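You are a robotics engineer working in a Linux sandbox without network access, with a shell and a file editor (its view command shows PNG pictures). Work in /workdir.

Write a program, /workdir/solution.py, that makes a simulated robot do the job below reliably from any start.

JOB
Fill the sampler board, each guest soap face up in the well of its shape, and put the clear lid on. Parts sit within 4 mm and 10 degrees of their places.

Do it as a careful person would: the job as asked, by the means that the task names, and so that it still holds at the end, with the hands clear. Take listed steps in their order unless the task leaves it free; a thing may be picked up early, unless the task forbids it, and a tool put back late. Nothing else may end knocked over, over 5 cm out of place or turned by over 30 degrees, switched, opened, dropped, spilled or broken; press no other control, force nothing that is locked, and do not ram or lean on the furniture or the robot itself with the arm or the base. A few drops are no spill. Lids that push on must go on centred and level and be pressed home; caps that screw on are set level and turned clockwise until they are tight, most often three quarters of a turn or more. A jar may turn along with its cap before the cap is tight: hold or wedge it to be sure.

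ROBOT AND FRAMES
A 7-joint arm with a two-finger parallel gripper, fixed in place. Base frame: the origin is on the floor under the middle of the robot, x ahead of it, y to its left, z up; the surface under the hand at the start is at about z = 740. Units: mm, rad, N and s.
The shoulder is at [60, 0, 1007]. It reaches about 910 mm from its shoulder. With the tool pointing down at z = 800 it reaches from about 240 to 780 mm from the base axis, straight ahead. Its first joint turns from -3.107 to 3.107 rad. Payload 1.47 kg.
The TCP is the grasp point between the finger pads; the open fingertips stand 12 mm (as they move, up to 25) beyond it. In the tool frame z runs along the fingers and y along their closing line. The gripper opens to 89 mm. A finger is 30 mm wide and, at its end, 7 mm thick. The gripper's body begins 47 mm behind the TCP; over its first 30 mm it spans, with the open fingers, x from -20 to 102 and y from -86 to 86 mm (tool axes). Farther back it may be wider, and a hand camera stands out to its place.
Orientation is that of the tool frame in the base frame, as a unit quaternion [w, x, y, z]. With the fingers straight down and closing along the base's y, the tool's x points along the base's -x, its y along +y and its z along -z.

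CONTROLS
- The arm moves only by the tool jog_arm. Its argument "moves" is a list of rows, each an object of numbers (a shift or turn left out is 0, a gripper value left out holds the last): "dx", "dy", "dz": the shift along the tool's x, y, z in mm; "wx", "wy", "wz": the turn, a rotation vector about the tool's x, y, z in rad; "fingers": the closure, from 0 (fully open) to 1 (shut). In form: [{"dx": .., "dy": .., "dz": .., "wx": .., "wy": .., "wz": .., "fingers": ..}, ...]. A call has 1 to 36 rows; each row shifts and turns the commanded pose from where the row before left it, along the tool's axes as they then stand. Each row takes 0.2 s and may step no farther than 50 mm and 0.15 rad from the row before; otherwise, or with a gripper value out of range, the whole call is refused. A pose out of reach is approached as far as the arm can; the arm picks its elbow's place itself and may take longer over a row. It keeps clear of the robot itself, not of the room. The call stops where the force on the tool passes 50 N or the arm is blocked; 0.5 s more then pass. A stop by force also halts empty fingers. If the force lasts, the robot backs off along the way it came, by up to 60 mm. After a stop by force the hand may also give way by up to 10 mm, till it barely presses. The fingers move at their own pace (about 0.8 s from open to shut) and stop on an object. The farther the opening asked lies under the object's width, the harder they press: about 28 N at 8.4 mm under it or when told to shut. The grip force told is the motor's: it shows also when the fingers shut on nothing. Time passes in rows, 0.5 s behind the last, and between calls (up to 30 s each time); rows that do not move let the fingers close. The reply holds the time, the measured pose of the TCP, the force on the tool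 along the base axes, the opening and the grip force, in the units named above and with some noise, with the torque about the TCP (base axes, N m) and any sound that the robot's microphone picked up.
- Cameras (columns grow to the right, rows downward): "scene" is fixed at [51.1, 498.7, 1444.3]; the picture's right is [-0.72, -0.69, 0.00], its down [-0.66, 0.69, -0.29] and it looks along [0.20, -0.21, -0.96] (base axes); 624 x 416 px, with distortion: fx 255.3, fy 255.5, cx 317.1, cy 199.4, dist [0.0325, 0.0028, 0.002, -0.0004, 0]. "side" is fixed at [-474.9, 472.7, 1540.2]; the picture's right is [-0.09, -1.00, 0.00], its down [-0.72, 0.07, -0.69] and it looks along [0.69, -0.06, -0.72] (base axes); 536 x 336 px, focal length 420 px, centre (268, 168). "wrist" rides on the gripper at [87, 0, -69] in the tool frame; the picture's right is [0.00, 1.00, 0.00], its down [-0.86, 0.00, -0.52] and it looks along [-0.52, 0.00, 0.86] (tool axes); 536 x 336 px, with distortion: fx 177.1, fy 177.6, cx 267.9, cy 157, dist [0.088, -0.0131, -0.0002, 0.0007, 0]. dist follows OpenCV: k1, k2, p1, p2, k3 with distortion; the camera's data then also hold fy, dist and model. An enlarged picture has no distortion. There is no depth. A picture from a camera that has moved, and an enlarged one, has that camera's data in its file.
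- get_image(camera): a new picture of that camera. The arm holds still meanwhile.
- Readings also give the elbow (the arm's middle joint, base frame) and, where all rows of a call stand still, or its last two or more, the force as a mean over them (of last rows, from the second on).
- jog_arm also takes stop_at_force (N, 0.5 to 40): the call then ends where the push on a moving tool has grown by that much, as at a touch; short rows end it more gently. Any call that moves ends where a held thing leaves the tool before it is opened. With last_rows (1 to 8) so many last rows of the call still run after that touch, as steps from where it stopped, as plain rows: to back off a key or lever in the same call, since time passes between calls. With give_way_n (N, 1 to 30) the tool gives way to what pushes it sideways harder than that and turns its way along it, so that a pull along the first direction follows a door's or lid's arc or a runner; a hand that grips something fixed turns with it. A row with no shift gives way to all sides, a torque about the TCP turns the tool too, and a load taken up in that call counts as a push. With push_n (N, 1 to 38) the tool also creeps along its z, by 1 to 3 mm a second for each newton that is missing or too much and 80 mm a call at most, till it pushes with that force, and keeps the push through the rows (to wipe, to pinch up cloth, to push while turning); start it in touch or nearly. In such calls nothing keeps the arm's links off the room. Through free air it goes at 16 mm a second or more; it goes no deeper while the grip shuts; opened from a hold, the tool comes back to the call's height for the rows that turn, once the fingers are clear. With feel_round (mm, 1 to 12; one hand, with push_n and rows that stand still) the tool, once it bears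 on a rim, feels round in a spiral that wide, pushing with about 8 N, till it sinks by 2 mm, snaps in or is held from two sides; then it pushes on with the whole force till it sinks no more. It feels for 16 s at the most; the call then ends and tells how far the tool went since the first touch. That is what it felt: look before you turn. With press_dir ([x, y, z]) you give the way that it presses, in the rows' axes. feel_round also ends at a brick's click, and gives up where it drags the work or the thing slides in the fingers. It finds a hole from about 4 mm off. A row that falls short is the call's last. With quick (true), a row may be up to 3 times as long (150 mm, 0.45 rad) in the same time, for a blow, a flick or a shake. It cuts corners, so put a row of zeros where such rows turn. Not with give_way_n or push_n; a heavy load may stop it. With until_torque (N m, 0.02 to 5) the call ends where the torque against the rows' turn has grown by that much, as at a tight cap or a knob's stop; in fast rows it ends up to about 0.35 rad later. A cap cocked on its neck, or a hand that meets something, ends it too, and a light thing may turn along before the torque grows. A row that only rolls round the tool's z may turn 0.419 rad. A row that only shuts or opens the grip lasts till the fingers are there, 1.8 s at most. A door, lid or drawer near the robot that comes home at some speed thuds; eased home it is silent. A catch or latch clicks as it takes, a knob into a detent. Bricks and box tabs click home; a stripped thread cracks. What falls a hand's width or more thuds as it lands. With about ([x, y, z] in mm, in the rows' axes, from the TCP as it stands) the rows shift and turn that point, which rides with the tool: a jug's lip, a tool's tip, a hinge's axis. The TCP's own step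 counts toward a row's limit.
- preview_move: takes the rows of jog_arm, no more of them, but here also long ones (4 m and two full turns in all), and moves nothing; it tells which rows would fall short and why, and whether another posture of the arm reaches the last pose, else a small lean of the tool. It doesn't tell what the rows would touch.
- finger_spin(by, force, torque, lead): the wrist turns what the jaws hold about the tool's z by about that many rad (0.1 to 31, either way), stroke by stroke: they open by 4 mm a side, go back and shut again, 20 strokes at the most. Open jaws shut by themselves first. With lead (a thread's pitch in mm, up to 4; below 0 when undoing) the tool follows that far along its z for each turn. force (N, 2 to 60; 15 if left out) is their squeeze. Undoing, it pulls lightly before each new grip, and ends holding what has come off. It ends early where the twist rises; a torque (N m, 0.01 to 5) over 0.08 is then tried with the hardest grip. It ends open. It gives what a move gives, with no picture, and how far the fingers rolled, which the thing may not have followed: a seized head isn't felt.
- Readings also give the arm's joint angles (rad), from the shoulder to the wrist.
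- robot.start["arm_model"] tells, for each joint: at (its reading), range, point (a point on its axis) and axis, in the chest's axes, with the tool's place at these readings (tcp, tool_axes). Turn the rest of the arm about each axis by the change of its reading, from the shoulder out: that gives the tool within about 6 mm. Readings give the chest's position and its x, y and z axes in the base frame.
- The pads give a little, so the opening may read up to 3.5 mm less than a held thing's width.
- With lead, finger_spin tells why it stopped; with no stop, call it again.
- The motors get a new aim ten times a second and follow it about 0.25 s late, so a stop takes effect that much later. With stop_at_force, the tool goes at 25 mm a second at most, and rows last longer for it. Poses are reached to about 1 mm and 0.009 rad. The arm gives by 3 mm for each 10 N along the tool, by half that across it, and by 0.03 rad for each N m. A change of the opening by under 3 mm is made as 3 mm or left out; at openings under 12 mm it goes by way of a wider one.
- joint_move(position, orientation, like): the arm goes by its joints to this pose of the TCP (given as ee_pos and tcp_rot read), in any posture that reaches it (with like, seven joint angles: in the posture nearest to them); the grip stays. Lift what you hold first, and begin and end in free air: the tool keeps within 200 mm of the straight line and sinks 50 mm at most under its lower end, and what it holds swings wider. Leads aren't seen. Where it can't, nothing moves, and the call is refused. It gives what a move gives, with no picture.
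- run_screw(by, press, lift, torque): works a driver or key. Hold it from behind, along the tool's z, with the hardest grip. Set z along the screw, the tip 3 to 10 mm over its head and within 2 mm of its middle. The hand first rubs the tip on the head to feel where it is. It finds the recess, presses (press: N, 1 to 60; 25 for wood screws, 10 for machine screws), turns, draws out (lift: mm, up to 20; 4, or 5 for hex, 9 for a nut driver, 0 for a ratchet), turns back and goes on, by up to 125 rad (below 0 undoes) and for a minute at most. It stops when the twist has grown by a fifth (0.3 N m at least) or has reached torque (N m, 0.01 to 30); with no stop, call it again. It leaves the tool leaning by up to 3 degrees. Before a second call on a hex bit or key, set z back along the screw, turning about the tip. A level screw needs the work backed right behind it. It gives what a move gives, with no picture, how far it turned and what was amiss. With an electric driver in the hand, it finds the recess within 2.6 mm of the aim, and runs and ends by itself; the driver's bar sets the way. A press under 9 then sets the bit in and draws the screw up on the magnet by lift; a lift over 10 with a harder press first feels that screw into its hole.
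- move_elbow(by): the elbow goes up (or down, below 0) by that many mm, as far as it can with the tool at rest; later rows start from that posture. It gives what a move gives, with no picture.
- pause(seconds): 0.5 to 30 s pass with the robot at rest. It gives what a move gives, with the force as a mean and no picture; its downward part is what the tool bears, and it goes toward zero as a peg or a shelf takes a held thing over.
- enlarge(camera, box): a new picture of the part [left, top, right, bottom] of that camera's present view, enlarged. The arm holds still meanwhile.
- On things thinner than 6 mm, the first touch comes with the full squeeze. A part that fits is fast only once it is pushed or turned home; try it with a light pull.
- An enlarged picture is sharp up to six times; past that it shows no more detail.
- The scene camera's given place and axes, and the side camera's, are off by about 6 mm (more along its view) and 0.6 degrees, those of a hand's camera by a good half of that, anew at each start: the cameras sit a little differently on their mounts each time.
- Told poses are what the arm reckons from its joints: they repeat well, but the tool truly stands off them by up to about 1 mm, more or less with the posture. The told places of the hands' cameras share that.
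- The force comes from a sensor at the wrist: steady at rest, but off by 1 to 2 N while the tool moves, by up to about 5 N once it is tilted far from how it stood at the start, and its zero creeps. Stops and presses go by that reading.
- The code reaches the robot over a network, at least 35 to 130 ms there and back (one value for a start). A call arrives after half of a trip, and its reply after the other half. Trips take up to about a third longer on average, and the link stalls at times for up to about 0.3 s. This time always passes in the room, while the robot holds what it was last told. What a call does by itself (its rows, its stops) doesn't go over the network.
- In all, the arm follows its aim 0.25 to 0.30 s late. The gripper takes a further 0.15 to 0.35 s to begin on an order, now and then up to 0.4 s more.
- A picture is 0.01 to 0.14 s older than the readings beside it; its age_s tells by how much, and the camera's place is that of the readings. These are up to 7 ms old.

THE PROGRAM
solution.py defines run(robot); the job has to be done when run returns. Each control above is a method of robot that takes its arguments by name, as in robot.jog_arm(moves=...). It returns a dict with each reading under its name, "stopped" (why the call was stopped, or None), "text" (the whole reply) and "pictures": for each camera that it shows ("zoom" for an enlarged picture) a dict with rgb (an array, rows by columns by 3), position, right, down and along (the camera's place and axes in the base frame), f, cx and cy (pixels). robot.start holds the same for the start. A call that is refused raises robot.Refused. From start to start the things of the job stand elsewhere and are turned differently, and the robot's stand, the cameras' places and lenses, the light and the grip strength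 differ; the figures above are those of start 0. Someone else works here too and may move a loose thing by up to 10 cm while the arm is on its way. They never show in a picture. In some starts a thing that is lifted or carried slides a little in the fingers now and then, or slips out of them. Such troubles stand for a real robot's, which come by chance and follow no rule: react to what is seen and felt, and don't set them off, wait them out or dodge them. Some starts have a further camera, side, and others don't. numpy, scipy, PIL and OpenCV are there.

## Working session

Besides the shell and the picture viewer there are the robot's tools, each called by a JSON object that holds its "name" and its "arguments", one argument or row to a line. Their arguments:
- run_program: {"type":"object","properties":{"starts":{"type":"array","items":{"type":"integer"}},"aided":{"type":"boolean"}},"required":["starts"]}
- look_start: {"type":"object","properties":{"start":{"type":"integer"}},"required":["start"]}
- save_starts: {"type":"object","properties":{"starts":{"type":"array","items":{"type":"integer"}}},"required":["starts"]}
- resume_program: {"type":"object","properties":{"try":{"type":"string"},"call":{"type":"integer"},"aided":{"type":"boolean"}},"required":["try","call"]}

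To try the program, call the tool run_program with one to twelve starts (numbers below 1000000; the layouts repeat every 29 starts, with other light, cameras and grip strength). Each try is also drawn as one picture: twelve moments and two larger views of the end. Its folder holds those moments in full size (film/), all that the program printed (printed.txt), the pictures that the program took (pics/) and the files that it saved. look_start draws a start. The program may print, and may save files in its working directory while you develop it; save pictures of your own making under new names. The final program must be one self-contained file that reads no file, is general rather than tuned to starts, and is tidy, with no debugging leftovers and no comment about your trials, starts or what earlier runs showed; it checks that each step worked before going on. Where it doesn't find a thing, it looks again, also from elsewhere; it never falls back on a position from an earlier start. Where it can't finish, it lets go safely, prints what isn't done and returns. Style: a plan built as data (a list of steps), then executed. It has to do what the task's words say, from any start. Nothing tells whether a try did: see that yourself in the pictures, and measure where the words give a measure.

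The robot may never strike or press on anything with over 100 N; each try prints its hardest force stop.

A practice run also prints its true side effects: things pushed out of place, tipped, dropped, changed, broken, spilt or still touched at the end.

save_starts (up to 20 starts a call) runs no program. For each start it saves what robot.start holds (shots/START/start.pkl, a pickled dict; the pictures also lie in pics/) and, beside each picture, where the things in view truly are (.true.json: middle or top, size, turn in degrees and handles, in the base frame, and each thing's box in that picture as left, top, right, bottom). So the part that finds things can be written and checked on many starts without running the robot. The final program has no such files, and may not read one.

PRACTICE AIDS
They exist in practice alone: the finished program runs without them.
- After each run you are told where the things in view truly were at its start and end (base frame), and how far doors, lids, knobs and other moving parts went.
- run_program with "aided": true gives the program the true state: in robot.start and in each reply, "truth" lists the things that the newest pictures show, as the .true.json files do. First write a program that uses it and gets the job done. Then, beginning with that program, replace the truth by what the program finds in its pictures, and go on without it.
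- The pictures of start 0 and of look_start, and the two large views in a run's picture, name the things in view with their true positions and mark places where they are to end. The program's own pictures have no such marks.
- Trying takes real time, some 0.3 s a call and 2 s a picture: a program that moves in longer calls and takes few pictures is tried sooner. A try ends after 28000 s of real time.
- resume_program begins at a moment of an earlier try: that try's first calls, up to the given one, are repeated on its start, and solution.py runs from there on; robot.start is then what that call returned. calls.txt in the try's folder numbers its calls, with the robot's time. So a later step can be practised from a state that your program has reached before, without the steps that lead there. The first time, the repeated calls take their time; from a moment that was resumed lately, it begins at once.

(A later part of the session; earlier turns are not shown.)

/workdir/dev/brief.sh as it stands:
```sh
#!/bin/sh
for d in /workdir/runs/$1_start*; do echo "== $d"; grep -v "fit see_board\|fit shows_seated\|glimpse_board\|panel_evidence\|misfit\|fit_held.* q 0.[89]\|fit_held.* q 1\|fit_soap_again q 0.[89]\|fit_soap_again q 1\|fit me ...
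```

```bash
cd /workdir && dev/brief.sh 018 130 | grep -v "^done: \|check_lid\|find_lid q 0.[89]\|find_lid q 1\|short .* [45]\.[0-9]* \|untwist\| pick (\|best_move\|fit_standing_soap.* q 0.[89]" | head -c 7000; cd dev; python3 t16.py 018 | cut -c1-60,120-; python3 t17.py 018 | head -11
```

```text
== /workdir/runs/018_start39
calls 220 pics 101 real 273 cpu 24
== /workdir/runs/018_start40
calls 217 pics 103 real 256 cpu 25
== /workdir/runs/018_start41
 [60] fit_held_soap q 0.79 n 177 [ 0.09 -0.07 0. 0.89 2.14 0.44] 
calls 211 pics 98 real 261 cpu 24
== /workdir/runs/018_start42
 [156] fit_soap_again q 0.03 n 137 [-8.77 9.2 -0. -0. -0. 81.41] 
seat the drop soap: the drop is not where it was
 [208] stop: stopped in row 8: the held thing left the tool; the commanded pose is now the measured one [0.4, 0.0, -0.1] 0.0
 [208] short [ -35.62 -167.98 -0.86 -0.17 0.75 -22.65]
put the lid on: the lid slipped out of the fingers
calls 239 pics 111 real 285 cpu 26
== /workdir/runs/018_start43
seat the diamond soap: the diamond is not seated
 [209] fit measure_again q 0.79 n 375 [ 0.57 0.67 0.15 0.18 -0.52 -0.95]
calls 228 pics 105 real 284 cpu 25
== /workdir/runs/018_start44
calls 221 pics 102 real 278 cpu 24
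== /workdir/runs/018_start45
 [128] fit_held_soap q 0.74 n 148 [-0.27 0.14 0.24 3.37 -7.02 -4.43] 
 [131] fit_held_soap q 0.79 n 148 [-0.26 -0.08 0.3 1.77 -8.9 2.2 ] 
check the wells: not seated: moon
 [202] fit_standing_soap moon q 0.38 n 195 face 0.99 [ 4.64 -0.02 0.1 ] 
 [202] colour_area 1120 
 [208] fit_fallen_soap moon q 0.68 n 486 [728.05 58.18 750.68] yaw -72 tilt 1 (13.5 s)
 [210] fit_soap_again q 0.69 n 195 [ 0.16 0.06 0.01 -0.13 0.27 3.45] 
 [213] fit_soap_again q 0.67 n 195 [ -0.16 -0.75 0.33 -0.11 0.32 -16.37] 
calls 258 pics 122 real 339 cpu 42
== /workdir/runs/018_start46
 [156] fit_soap_again q 0.02 n 167 [ 0.24 -1.23 -0. 0. 0. -8.84] 
seat the drop soap: the drop is not where it was
calls 227 pics 108 real 280 cpu 28
== /workdir/runs/018_start47
 [207] fit measure_again q 0.78 n 401 [-0.21 -0.12 -0.29 0.27 -0.45 -0.81]
calls 229 pics 106 real 287 cpu 27
== /workdir/runs/018_start48
 [17] fit_soap_again q 0.07 n 200 [ -5.26 -4.99 0.01 0. -0. -354.8 ] 
seat the moon soap: the moon is not where it was
 [37] short [ 0.22 -0.04 -0.08 -1.45 -3.73 -5.91]
 [122] stop: stopped in row 11: the held thing left the tool; the commanded pose is now the measured on [0.4, -0.2, 0.3] 0.0
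 [122] short [ 0.24 -0.32 -0.08 -1.63 -2.3 2.43]
seat the clover soap: the clover slipped out of the fingers
calls 233 pics 109 real 293 cpu 33
moon      n 11  seated-held x -0.07±0.53 y -0.24±0.38 | no-sims []
star      n 10  seated-held x -0.11±0.44 y -0.09±0.55 | no-sims []
triangle  n 10  seated-held x 0.20±0.49 y 0.14±0.45 | no-slis []
heart     n 10  seated-held x 0.00±0.39 y -0.13±0.52 | no-sls []
hexagon   n 10  seated-held x 0.09±0.40 y -0.09±0.50 | no-slms []
clover    n 10  seated-held x -5.79±18.07 y -11.52±34.22 | n] rims []
diamond   n 10  seated-held x -0.01±0.41 y -0.23±0.44 | no-sims []
square    n 10  seated-held x -0.13±0.37 y -0.07±0.38 | no-sms []
drop      n 10  seated-held x -0.35±0.63 y -0.09±0.54 | no-sims []
oval      n 10  seated-held x 0.09±0.38 y -0.06±0.35 | no-slms []
all (view, x, y, exec) [-0.03  0.08  0.1   0.33] 0.3200753673109529
moon [-0.13 -0.04  0.02  0.46] 0.19307991408932434
star [ 0.07 -0.18  0.15  0.53] 0.22544816708603083
triangle [-0.04  0.43 -0.06  0.2 ] 0.25309927574882723
heart [0.02 0.13 0.07 0.42] 0.28272748054257524
hexagon [0.05 0.16 0.15 0.28] 0.21398527641549203
clover [-0.04 -0.03  0.    0.66] 0.1896095261864588
diamond [-0.09 -0.27  0.27  0.59] 0.415775487898789
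square [0.08 0.02 0.19 0.36] 0.3519680857886812
drop [-0.17 -0.12 -0.09  0.85] 0.19483913666624256
oval [-0.03  0.19  0.17  0.02] 0.3132230949249334
```

{"name": "run_program", "arguments": {
  "starts": [49,50,51,52,53,54,55,56,57],
  "aided": false
}}

```text
start 49: the program ran to its end; ended at 371 s after 237 calls; force stops 0; side effects: none; picture: runs/019_start49/film.png
truly, at the start (base frame, mm): sampler board middle [606.0, 60.0, 750.0], turned -179.0 degrees; heart guest soap middle [450.0, 226.0, 752.0], turned -71.0 degrees; star guest soap middle [551.0, -86.0, 752.0], turned -163.0 degrees; hexagon guest soap middle [409.0, 603.0, 752.0], turned -139.0 degrees; oval guest soap middle [778.0, 459.0, 752.0], turned -167.0 degrees; moon guest soap middle [369.0, -28.0, 752.0], turned -35.0 degrees; clover guest soap middle [407.0, 419.0, 752.0], turned -53.0 degrees; drop guest soap middle [359.0, 72.0, 752.0], turned -117.0 degrees; square guest soap middle [535.0, 284.0, 752.0], turned 93.0 degrees; triangle guest soap middle [529.0, 198.0, 752.0], turned 17.0 degrees; diamond guest soap middle [648.0, 227.0, 752.0], turned -8.0 degrees; clear sampler lid middle [554.0, -212.0, 771.0], turned -7.0 degrees
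truly, at the end (base frame, mm): sampler board middle [606.0, 60.0, 750.0], turned -179.0 degrees; heart guest soap middle [721.0, 31.0, 762.0], turned -179.0 degrees; star guest soap middle [664.0, 28.0, 762.0], turned -180.0 degrees; hexagon guest soap middle [607.0, 30.0, 762.0], turned -179.0 degrees; oval guest soap middle [550.0, 29.0, 762.0], turned 0.0 degrees; moon guest soap middle [493.0, 28.0, 762.0], turned -179.0 degrees; clover guest soap middle [720.0, 91.0, 762.0], turned -89.0 degrees; drop guest soap middle [664.0, 90.0, 762.0], turned -179.0 degrees; square guest soap middle [606.0, 89.0, 762.0], turned 90.0 degrees; triangle guest soap middle [546.0, 92.0, 762.0], turned 61.0 degrees; diamond guest soap middle [493.0, 88.0, 762.0], turned 1.0 degrees; clear sampler lid middle [606.0, 59.0, 780.0], turned -179.0 degrees
calls 237 pics 108 real 351 cpu 35

start 50: the program ran to its end; ended at 333 s after 214 calls; force stops 0; side effects: none; picture: runs/019_start50/film.png
truly, at the start (base frame, mm): sampler board middle [501.0, 471.0, 750.0], turned 135.0 degrees; heart guest soap middle [83.0, 490.0, 752.0], turned 37.0 degrees; star guest soap middle [418.0, 329.0, 752.0], turned 132.0 degrees; hexagon guest soap middle [312.0, 713.0, 752.0], turned 15.0 degrees; oval guest soap middle [59.0, 574.0, 752.0], turned -12.0 degrees; moon guest soap middle [317.0, 342.0, 752.0], turned 143.0 degrees; clover guest soap middle [17.0, 647.0, 752.0], turned -82.0 degrees; drop guest soap middle [360.0, 146.0, 752.0], turned 64.0 degrees; square guest soap middle [213.0, 721.0, 752.0], turned -114.0 degrees; triangle guest soap middle [313.0, 449.0, 752.0], turned 168.0 degrees; diamond guest soap middle [193.0, 332.0, 752.0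], turned -129.0 degrees; clear sampler lid middle [625.0, 141.0, 771.0], turned -145.0 degrees
truly, at the end (base frame, mm): sampler board middle [501.0, 471.0, 750.0], turned 136.0 degrees; heart guest soap middle [562.0, 370.0, 762.0], turned 135.0 degrees; star guest soap middle [520.0, 409.0, 762.0], turned 135.0 degrees; hexagon guest soap middle [480.0, 450.0, 762.0], turned 15.0 degrees; oval guest soap middle [440.0, 491.0, 762.0], turned -45.0 degrees; moon guest soap middle [400.0, 529.0, 762.0], turned 136.0 degrees; clover guest soap middle [604.0, 412.0, 762.0], turned -134.0 degrees; drop guest soap middle [563.0, 452.0, 762.0], turned 136.0 degrees; square guest soap middle [523.0, 493.0, 762.0], turned -136.0 degrees; triangle guest soap middle [479.0, 529.0, 762.0], turned 136.0 degrees; diamond guest soap middle [442.0, 573.0, 762.0], turned 135.0 degrees; clear sampler lid middle [501.0, 472.0, 780.0], turned -44.0 degrees
calls 214 pics 99 real 309 cpu 25

start 51: the program ran to its end; ended at 342 s after 216 calls; force stops 0; side effects: none; picture: runs/019_start51/film.png
truly, at the start (base frame, mm): sampler board middle [438.0, 50.0, 750.0], turned -90.0 degrees; heart guest soap middle [272.0, 372.0, 752.0], turned -95.0 degrees; star guest soap middle [550.0, 62.0, 752.0], turned -138.0 degrees; hexagon guest soap middle [481.0, 327.0, 752.0], turned -172.0 degrees; oval guest soap middle [344.0, 396.0, 752.0], turned 10.0 degrees; moon guest soap middle [403.0, -162.0, 752.0], turned 48.0 degrees; clover guest soap middle [619.0, 222.0, 752.0], turned -118.0 degrees; drop guest soap middle [264.0, 54.0, 752.0], turned 132.0 degrees; square guest soap middle [540.0, 542.0, 752.0], turned -60.0 degrees; triangle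 guest soap middle [308.0, 210.0, 752.0], turned 34.0 degrees; diamond guest soap middle [562.0, 359.0, 752.0], turned 152.0 degrees; clear sampler lid middle [390.0, -401.0, 771.0], turned 178.0 degrees
truly, at the end (base frame, mm): sampler board middle [438.0, 50.0, 750.0], turned -90.0 degrees; heart guest soap middle [468.0, 164.0, 762.0], turned -90.0 degrees; star guest soap middle [468.0, 106.0, 762.0], turned -161.0 degrees; hexagon guest soap middle [469.0, 50.0, 762.0], turned 150.0 degrees; oval guest soap middle [469.0, -7.0, 762.0], turned -90.0 degrees; moon guest soap middle [468.0, -63.0, 762.0], turned -90.0 degrees; clover guest soap middle [408.0, 164.0, 762.0], turned -90.0 degrees; drop guest soap middle [408.0, 108.0, 762.0], turned -90.0 degrees; square guest soap middle [408.0, 50.0, 762.0], turned 0.0 degrees; triangle guest soap middle [406.0, -3.0, 762.0], turned 30.0 degrees; diamond guest soap middle [409.0, -64.0, 762.0], turned 90.0 degrees; clear sampler lid middle [438.0, 50.0, 780.0], turned -90.0 degrees
calls 216 pics 98 real 329 cpu 28

start 52: the program ran to its end; ended at 332 s after 235 calls; force stops 0; side effects: none; picture: runs/019_start52/film.png
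truly, at the start (base frame, mm): sampler board middle [509.0, 162.0, 750.0], turned -91.0 degrees; heart guest soap middle [340.0, 297.0, 752.0], turned 171.0 degrees; star guest soap middle [633.0, 167.0, 752.0], turned 157.0 degrees; hexagon guest soap middle [538.0, 510.0, 752.0], turned -114.0 degrees; oval guest soap middle [620.0, 478.0, 752.0], turned 127.0 degrees; moon guest soap middle [390.0, -203.0, 752.0], turned -73.0 degrees; clover guest soap middle [487.0, 361.0, 752.0], turned -82.0 degrees; drop guest soap middle [628.0, 234.0, 752.0], turned -10.0 degrees; square guest soap middle [468.0, 574.0, 752.0], turned -147.0 degrees; triangle guest soap middle [393.0, 397.0, 752.0], turned -92.0 degrees; diamond guest soap middle [740.0, 251.0, 752.0], turned -21.0 degrees; clear sampler lid middle [619.0, -212.0, 771.0], turned 118.0 degrees
truly, at the end (base frame, mm): sampler board middle [509.0, 162.0, 750.0], turned -91.0 degrees; heart guest soap middle [542.0, 276.0, 762.0], turned -92.0 degrees; star guest soap middle [542.0, 217.0, 762.0], turned -163.0 degrees; hexagon guest soap middle [540.0, 161.0, 762.0], turned -151.0 degrees; oval guest soap middle [538.0, 105.0, 762.0], turned 88.0 degrees; moon guest soap middle [537.0, 49.0, 762.0], turned -91.0 degrees; clover guest soap middle [482.0, 276.0, 762.0], turned -92.0 degrees; drop guest soap middle [481.0, 220.0, 762.0], turned -91.0 degrees; square guest soap middle [480.0, 162.0, 762.0], turned 179.0 degrees; triangle guest soap middle [483.0, 106.0, 762.0], turned -92.0 degrees; diamond guest soap middle [477.0, 49.0, 762.0], turned -91.0 degrees; clear sampler lid middle [509.0, 162.0, 780.0], turned 89.0 degrees
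seat the star soap: the star is not where it was
calls 235 pics 110 real 326 cpu 29

start 53: the program ran to its end; ended at 341 s after 218 calls; force stops 0; side effects: none; picture: runs/019_start53/film.png
truly, at the start (base frame, mm): sampler board middle [611.0, 93.0, 750.0], turned -179.0 degrees; heart guest soap middle [434.0, 393.0, 752.0], turned 83.0 degrees; star guest soap middle [282.0, 176.0, 752.0], turned 18.0 degrees; hexagon guest soap middle [379.0, 217.0, 752.0], turned -41.0 degrees; oval guest soap middle [515.0, 229.0, 752.0], turned 57.0 degrees; moon guest soap middle [312.0, 112.0, 752.0], turned 84.0 degrees; clover guest soap middle [335.0, 418.0, 752.0], turned 53.0 degrees; drop guest soap middle [389.0, -97.0, 752.0], turned 99.0 degrees; square guest soap middle [636.0, 559.0, 752.0], turned -142.0 degrees; triangle guest soap middle [426.0, 292.0, 752.0], turned -21.0 degrees; diamond guest soap middle [306.0, 543.0, 752.0], turned -32.0 degrees; clear sampler lid middle [449.0, -297.0, 771.0], turned -155.0 degrees
truly, at the end (base frame, mm): sampler board middle [611.0, 93.0, 750.0], turned -179.0 degrees; heart guest soap middle [726.0, 66.0, 762.0], turned -178.0 degrees; star guest soap middle [669.0, 65.0, 762.0], turned -35.0 degrees; hexagon guest soap middle [612.0, 63.0, 762.0], turned -59.0 degrees; oval guest soap middle [555.0, 63.0, 762.0], turned -179.0 degrees; moon guest soap middle [498.0, 62.0, 762.0], turned -179.0 degrees; clover guest soap middle [725.0, 126.0, 762.0], turned 1.0 degrees; drop guest soap middle [668.0, 122.0, 762.0], turned -179.0 degrees; square guest soap middle [611.0, 123.0, 762.0], turned -88.0 degrees; triangle guest soap middle [559.0, 125.0, 762.0], turned -60.0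 degrees; diamond guest soap middle [497.0, 122.0, 762.0], turned 1.0 degrees; clear sampler lid middle [611.0, 94.0, 780.0], turned 1.0 degrees
calls 218 pics 102 real 328 cpu 28

start 54: the program ran to its end; ended at 329 s after 221 calls; force stops 0; side effects: none; picture: runs/019_start54/film.png
truly, at the start (base frame, mm): sampler board middle [581.0, 143.0, 750.0], turned 85.0 degrees; heart guest soap middle [373.0, 522.0, 752.0], turned 20.0 degrees; star guest soap middle [438.0, 155.0, 752.0], turned -9.0 degrees; hexagon guest soap middle [447.0, 448.0, 752.0], turned 117.0 degrees; oval guest soap middle [323.0, 654.0, 752.0], turned 148.0 degrees; moon guest soap middle [307.0, 155.0, 752.0], turned 143.0 degrees; clover guest soap middle [371.0, 259.0, 752.0], turned 51.0 degrees; drop guest soap middle [336.0, 6.0, 752.0], turned 154.0 degrees; square guest soap middle [447.0, 365.0, 752.0], turned -136.0 degrees; triangle guest soap middle [248.0, 461.0, 752.0], turned -164.0 degrees; diamond guest soap middle [659.0, 509.0, 752.0], turned -93.0 degrees; clear sampler lid middle [466.0, -168.0, 771.0], turned -176.0 degrees
truly, at the end (base frame, mm): sampler board middle [581.0, 143.0, 750.0], turned 85.0 degrees; heart guest soap middle [542.0, 32.0, 762.0], turned 85.0 degrees; star guest soap middle [545.0, 89.0, 762.0], turned 13.0 degrees; hexagon guest soap middle [552.0, 145.0, 762.0], turned 85.0 degrees; oval guest soap middle [557.0, 202.0, 762.0], turned 85.0 degrees; moon guest soap middle [561.0, 257.0, 762.0], turned 85.0 degrees; clover guest soap middle [601.0, 27.0, 762.0], turned 85.0 degrees; drop guest soap middle [604.0, 84.0, 762.0], turned 85.0 degrees; square guest soap middle [611.0, 140.0, 762.0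], turned 175.0 degrees; triangle guest soap middle [618.0, 192.0, 762.0], turned -155.0 degrees; diamond guest soap middle [620.0, 254.0, 762.0], turned -96.0 degrees; clear sampler lid middle [581.0, 143.0, 780.0], turned -95.0 degrees
calls 221 pics 104 real 322 cpu 29

start 55: the program ran to its end; ended at 354 s after 228 calls; force stops 0; side effects: none; picture: runs/019_start55/film.png
truly, at the start (base frame, mm): sampler board middle [511.0, 498.0, 750.0], turned 130.0 degrees; heart guest soap middle [192.0, 733.0, 752.0], turned -177.0 degrees; star guest soap middle [437.0, 230.0, 752.0], turned 113.0 degrees; hexagon guest soap middle [183.0, 360.0, 752.0], turned -81.0 degrees; oval guest soap middle [187.0, 536.0, 752.0], turned 127.0 degrees; moon guest soap middle [337.0, 383.0, 752.0], turned 140.0 degrees; clover guest soap middle [329.0, 478.0, 752.0], turned 21.0 degrees; drop guest soap middle [408.0, 318.0, 752.0], turned -25.0 degrees; square guest soap middle [108.0, 486.0, 752.0], turned 135.0 degrees; triangle guest soap middle [246.0, 603.0, 752.0], turned -1.0 degrees; diamond guest soap middle [133.0, 596.0, 752.0], turned -50.0 degrees; clear sampler lid middle [734.0, 162.0, 771.0], turned -43.0 degrees
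truly, at the end (base frame, mm): sampler board middle [511.0, 498.0, 750.0], turned 130.0 degrees; heart guest soap middle [562.0, 391.0, 762.0], turned 129.0 degrees; star guest soap middle [524.0, 435.0, 762.0], turned 129.0 degrees; hexagon guest soap middle [488.0, 480.0, 762.0], turned -110.0 degrees; oval guest soap middle [452.0, 523.0, 762.0], turned 130.0 degrees; moon guest soap middle [416.0, 566.0, 762.0], turned 129.0 degrees; clover guest soap middle [607.0, 429.0, 762.0], turned -50.0 degrees; drop guest soap middle [570.0, 473.0, 762.0], turned 129.0 degrees; square guest soap middle [534.0, 517.0, 762.0], turned 130.0 degrees; triangle guest soap middle [498.0, 567.0, 762.0], turned 9.0 degrees; diamond guest soap middle [462.0, 605.0, 762.0], turned -51.0 degrees; clear sampler lid middle [511.0, 498.0, 780.0], turned -50.0 degrees
seat the triangle soap: the triangle is not where it was
calls 228 pics 108 real 343 cpu 43

start 56: the program ran to its end; ended at 354 s after 228 calls; force stops 0; side effects: none; picture: runs/019_start56/film.png
truly, at the start (base frame, mm): sampler board middle [562.0, -26.0, 750.0], turned -169.0 degrees; heart guest soap middle [545.0, 125.0, 752.0], turned -161.0 degrees; star guest soap middle [330.0, -52.0, 752.0], turned 118.0 degrees; hexagon guest soap middle [695.0, 404.0, 752.0], turned 106.0 degrees; oval guest soap middle [422.0, 327.0, 752.0], turned 1.0 degrees; moon guest soap middle [431.0, 241.0, 752.0], turned 8.0 degrees; clover guest soap middle [310.0, 190.0, 752.0], turned 38.0 degrees; drop guest soap middle [626.0, -208.0, 752.0], turned 102.0 degrees; square guest soap middle [777.0, 358.0, 752.0], turned 174.0 degrees; triangle guest soap middle [707.0, 295.0, 752.0],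 turned -85.0 degrees; diamond guest soap middle [556.0, 322.0, 752.0], turned 37.0 degrees; clear sampler lid middle [404.0, -319.0, 771.0], turned -58.0 degrees
truly, at the end (base frame, mm): sampler board middle [562.0, -26.0, 750.0], turned -169.0 degrees; heart guest soap middle [680.0, -34.0, 762.0], turned -169.0 degrees; star guest soap middle [624.0, -46.0, 762.0], turned -170.0 degrees; hexagon guest soap middle [568.0, -55.0, 762.0], turned 131.0 degrees; oval guest soap middle [512.0, -66.0, 762.0], turned -169.0 degrees; moon guest soap middle [457.0, -77.0, 762.0], turned -169.0 degrees; clover guest soap middle [669.0, 25.0, 762.0], turned 11.0 degrees; drop guest soap middle [613.0, 13.0, 762.0], turned -170.0 degrees; square guest soap middle [557.0, 4.0, 762.0], turned 100.0 degrees; triangle guest soap middle [504.0, -3.0, 762.0], turned -50.0 degrees; diamond guest soap middle [444.0, -17.0, 762.0], turned 12.0 degrees; clear sampler lid middle [563.0, -25.0, 780.0], turned -169.0 degrees
seat the star soap: the star is not where it was
calls 228 pics 104 real 340 cpu 31

start 57: the program ran to its end; ended at 385 s after 247 calls; force stops 0; side effects: none; picture: runs/019_start57/film.png
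truly, at the start (base frame, mm): sampler board middle [433.0, 201.0, 750.0], turned -166.0 degrees; heart guest soap middle [609.0, 397.0, 752.0], turned -14.0 degrees; star guest soap middle [699.0, 8.0, 752.0], turned -49.0 degrees; hexagon guest soap middle [427.0, 543.0, 752.0], turned 97.0 degrees; oval guest soap middle [656.0, 599.0, 752.0], turned 74.0 degrees; moon guest soap middle [390.0, 5.0, 752.0], turned 9.0 degrees; clover guest soap middle [402.0, 611.0, 752.0], turned -77.0 degrees; drop guest soap middle [575.0, 10.0, 752.0], turned 133.0 degrees; square guest soap middle [469.0, 372.0, 752.0], turned 147.0 degrees; triangle guest soap middle [417.0, 442.0, 752.0], turned -44.0 degrees; diamond guest soap middle [646.0, 107.0, 752.0], turned -123.0 degrees; clear sampler lid middle [464.0, -187.0, 771.0], turned -142.0 degrees
truly, at the end (base frame, mm): sampler board middle [432.0, 201.0, 750.0], turned -166.0 degrees; heart guest soap middle [550.0, 198.0, 762.0], turned -166.0 degrees; star guest soap middle [495.0, 186.0, 762.0], turned -22.0 degrees; hexagon guest soap middle [440.0, 172.0, 762.0], turned 74.0 degrees; oval guest soap middle [384.0, 159.0, 762.0], turned -167.0 degrees; moon guest soap middle [330.0, 145.0, 762.0], turned -167.0 degrees; clover guest soap middle [536.0, 257.0, 762.0], turned -76.0 degrees; drop guest soap middle [481.0, 242.0, 762.0], turned -166.0 degrees; square guest soap middle [425.0, 229.0, 762.0], turned 103.0 degrees; triangle guest soap middle [374.0, 220.0, 762.0], turned -46.0 degrees; diamond guest soap middle [314.0, 203.0, 762.0], turned 14.0 degrees; clear sampler lid middle [431.0, 201.0, 780.0], turned 14.0 degrees
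seat the moon soap: the moon slipped out of the fingers
calls 247 pics 109 real 367 cpu 37
```

```bash
cd /workdir && cat build.sh && ls src && ./build.sh clean && wc solution.py && grep -n -i -E "DEV|STRESS|pickle|open\(" solution.py | head; cat dev/brief.sh
```

```text
#!/bin/sh
cd /workdir
case "$1" in
  clean) cat src/[1-8]_*.py > solution.py;;
  stress) cat src/[1-9]_*.py src/9z_stress.py > solution.py;;
  *) cat src/[1-9]_*.py > solution.py;;
esac
python3 -c "import ast;ast.parse(open('solution.py').read())" && wc -l solution.py
1_parts.py
2_vision.py
3_arm.py
4_plan.py
5_scene.py
6_job.py
9_dev.py
9z_stress.py
1784 solution.py
 1784 10040 84220 solution.py
#!/bin/sh
for d in /workdir/runs/$1_start*; do echo "== $d"; grep -v "fit see_board\|fit shows_seated\|glimpse_board\|panel_evidence\|misfit\|fit_held.* q 0.[89]\|fit_held.* q 1\|fit_soap_again q 0.[89]\|fit_soap_again q 1\|fit measure_again  q 0.[89]\|fit measure_again  q 1\|fit_standing_soap .* q 0.9\|fit_standing_soap .* q 1\|best_move cost [0-3]\.. direct\|changed by as much\|short \[ *-\?[01]\.[0-9]* *-\?[01]\.[0-9]* *[0-2]\.\|tilt 0.0. width\|solve_mount\|^done: \(look\|meas\|check\)" $(ls $d/dev.txt $d/printed.txt 2>/dev/null | head -1) | sed 's/array//g; s/  */ /g' | cut -c1-${2:-130}; done
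```

```bash
cd /workdir && dev/brief.sh 019 | head -80
```

```text
== /workdir/runs/019_start49
done: seat the moon soap
 [40] untwist twist 0.13 roll 0.01 
done: seat the star soap
 [70] fit_held_soap q 0.79 n 177 [ 0.04 -0.13 0.04 0.97 2.43 -0.85] 
done: seat the triangle soap
done: seat the heart soap
done: seat the hexagon soap
done: seat the clover soap
done: seat the diamond soap
done: seat the square soap
done: seat the drop soap
 [182] fit_standing_soap oval q 0.83 n 187 face 1.00 [-1.93 -1.29 -0.21] 
 [182] best_move cost 17.0 stop [608.93 329.05 740.28] yaw 120 tilt 0 (4.9 s)
 [187] pick ('oval', ([778.28, 458.27, 740.07]), 'tilt 0.70 width 45.0 opening 44.8 roll -0.86 twist 0.06', ([-0.45, -0.11, -0.99,
 [190] short [ 0.9 -0.05 11.44 1.76 0.56 3.48]
 [195] untwist twist 0.13 roll -0.01 
done: seat the oval soap
 [219] fit find_lid q 0.92 n 442 [ 0.76 -0.52 -0.44 0.4 -0.47 -7.27]
 [232] short [ 0.97 -0.16 4.96 -0.22 1.29 2.19]
done: put the lid on
 [237] fit check_lid q 0.94 n 411 [ 0.03 -0.63 0.34 8.27 -3.15 5.67]
calls 237 pics 108 real 351 cpu 35
== /workdir/runs/019_start50
 [4] untwist twist 0.15 roll 0.02 
done: seat the moon soap
done: seat the star soap
done: seat the triangle soap
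done: seat the heart soap
 [94] pick ('hexagon', ([310.33, 713.22, 740.31]), 'tilt 0.23 width 36.4 opening 36.3 roll -0.34 twist 0.45', ([-0.26, -0.57, 0.4 
done: seat the hexagon soap
done: seat the clover soap
done: seat the diamond soap
 [146] pick ('square', ([211.39, 721.65, 740.33]), 'tilt 0.15 width 34.0 opening 34.1 roll -0.02 twist 0.54', ([-0.38, -0.44, 0.75
done: seat the square soap
done: seat the drop soap
done: seat the oval soap
 [196] fit find_lid q 0.82 n 442 [-2.52 -0.59 0.06 0.14 -0.17 8.25]
 [209] short [ 0.48 0.17 5.24 -1.2 4.06 2.19]
done: put the lid on
 [214] fit check_lid q 0.94 n 416 [ 0.07 -0.06 0.11 8.02 -1.55 1.59]
calls 214 pics 99 real 309 cpu 25
== /workdir/runs/019_start51
 [4] untwist twist 0.14 roll -0.02 
done: seat the moon soap
done: seat the star soap
done: seat the triangle soap
done: seat the heart soap
done: seat the hexagon soap
done: seat the clover soap
done: seat the diamond soap
 [141] fit_standing_soap square q 0.89 n 184 face 1.00 [ 1.21 1.89 -0.22] 
 [146] fit_soap_again q 0.72 n 116 [ 0.32 0.23 0.16 -0.14 0.28 -25.78] 
done: seat the square soap
done: seat the drop soap
done: seat the oval soap
 [198] fit find_lid q 0.90 n 441 [ 0.78 1.99 -0.12 0.18 -0.38 -7.34]
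 [211] short [ 0.09 -0.39 5.34 -2.79 -1.33 -3.68]
done: put the lid on
 [216] fit check_lid q 0.83 n 412 [-0.58 -1.01 0.46 2.94 -9.05 1.82]
calls 216 pics 98 real 329 cpu 28
== /workdir/runs/019_start52
 [4] untwist twist 0.13 roll -0.02 
done: seat the moon soap
 [36] fit_soap_again q 0.07 n 195 [ -6.65 1.11 0.01 0. 0.01 -102.89] 
seat the star soap: the star is not where it was
done: seat the star soap
done: seat the triangle soap
done: seat the heart soap
done: seat the hexagon soap
done: seat the clover soap
done: seat the diamond soap
done: seat the square soap
done: seat the drop soap
 [193] pick ('oval', ([619.54, 477.5 , 740.15]), 'tilt 0.15 width 28.0 opening 27.9 roll -0.16 twist 0.22', ([ 0.09, -0.09, 0.29, 
done: seat the oval soap
 [208] fit find_lid q 0.87 n 435 [-1.47 -0.44 0.01 0.15 -0. -7.28]
 [230] short [ 0.12 -0.02 5.51 -3.25 -2.12 1.58]
done: put the lid on
 [235] fit check_lid q 0.89 n 409 [-0.38 -0.29 0.28 2.98 -8.71 3.48]
```

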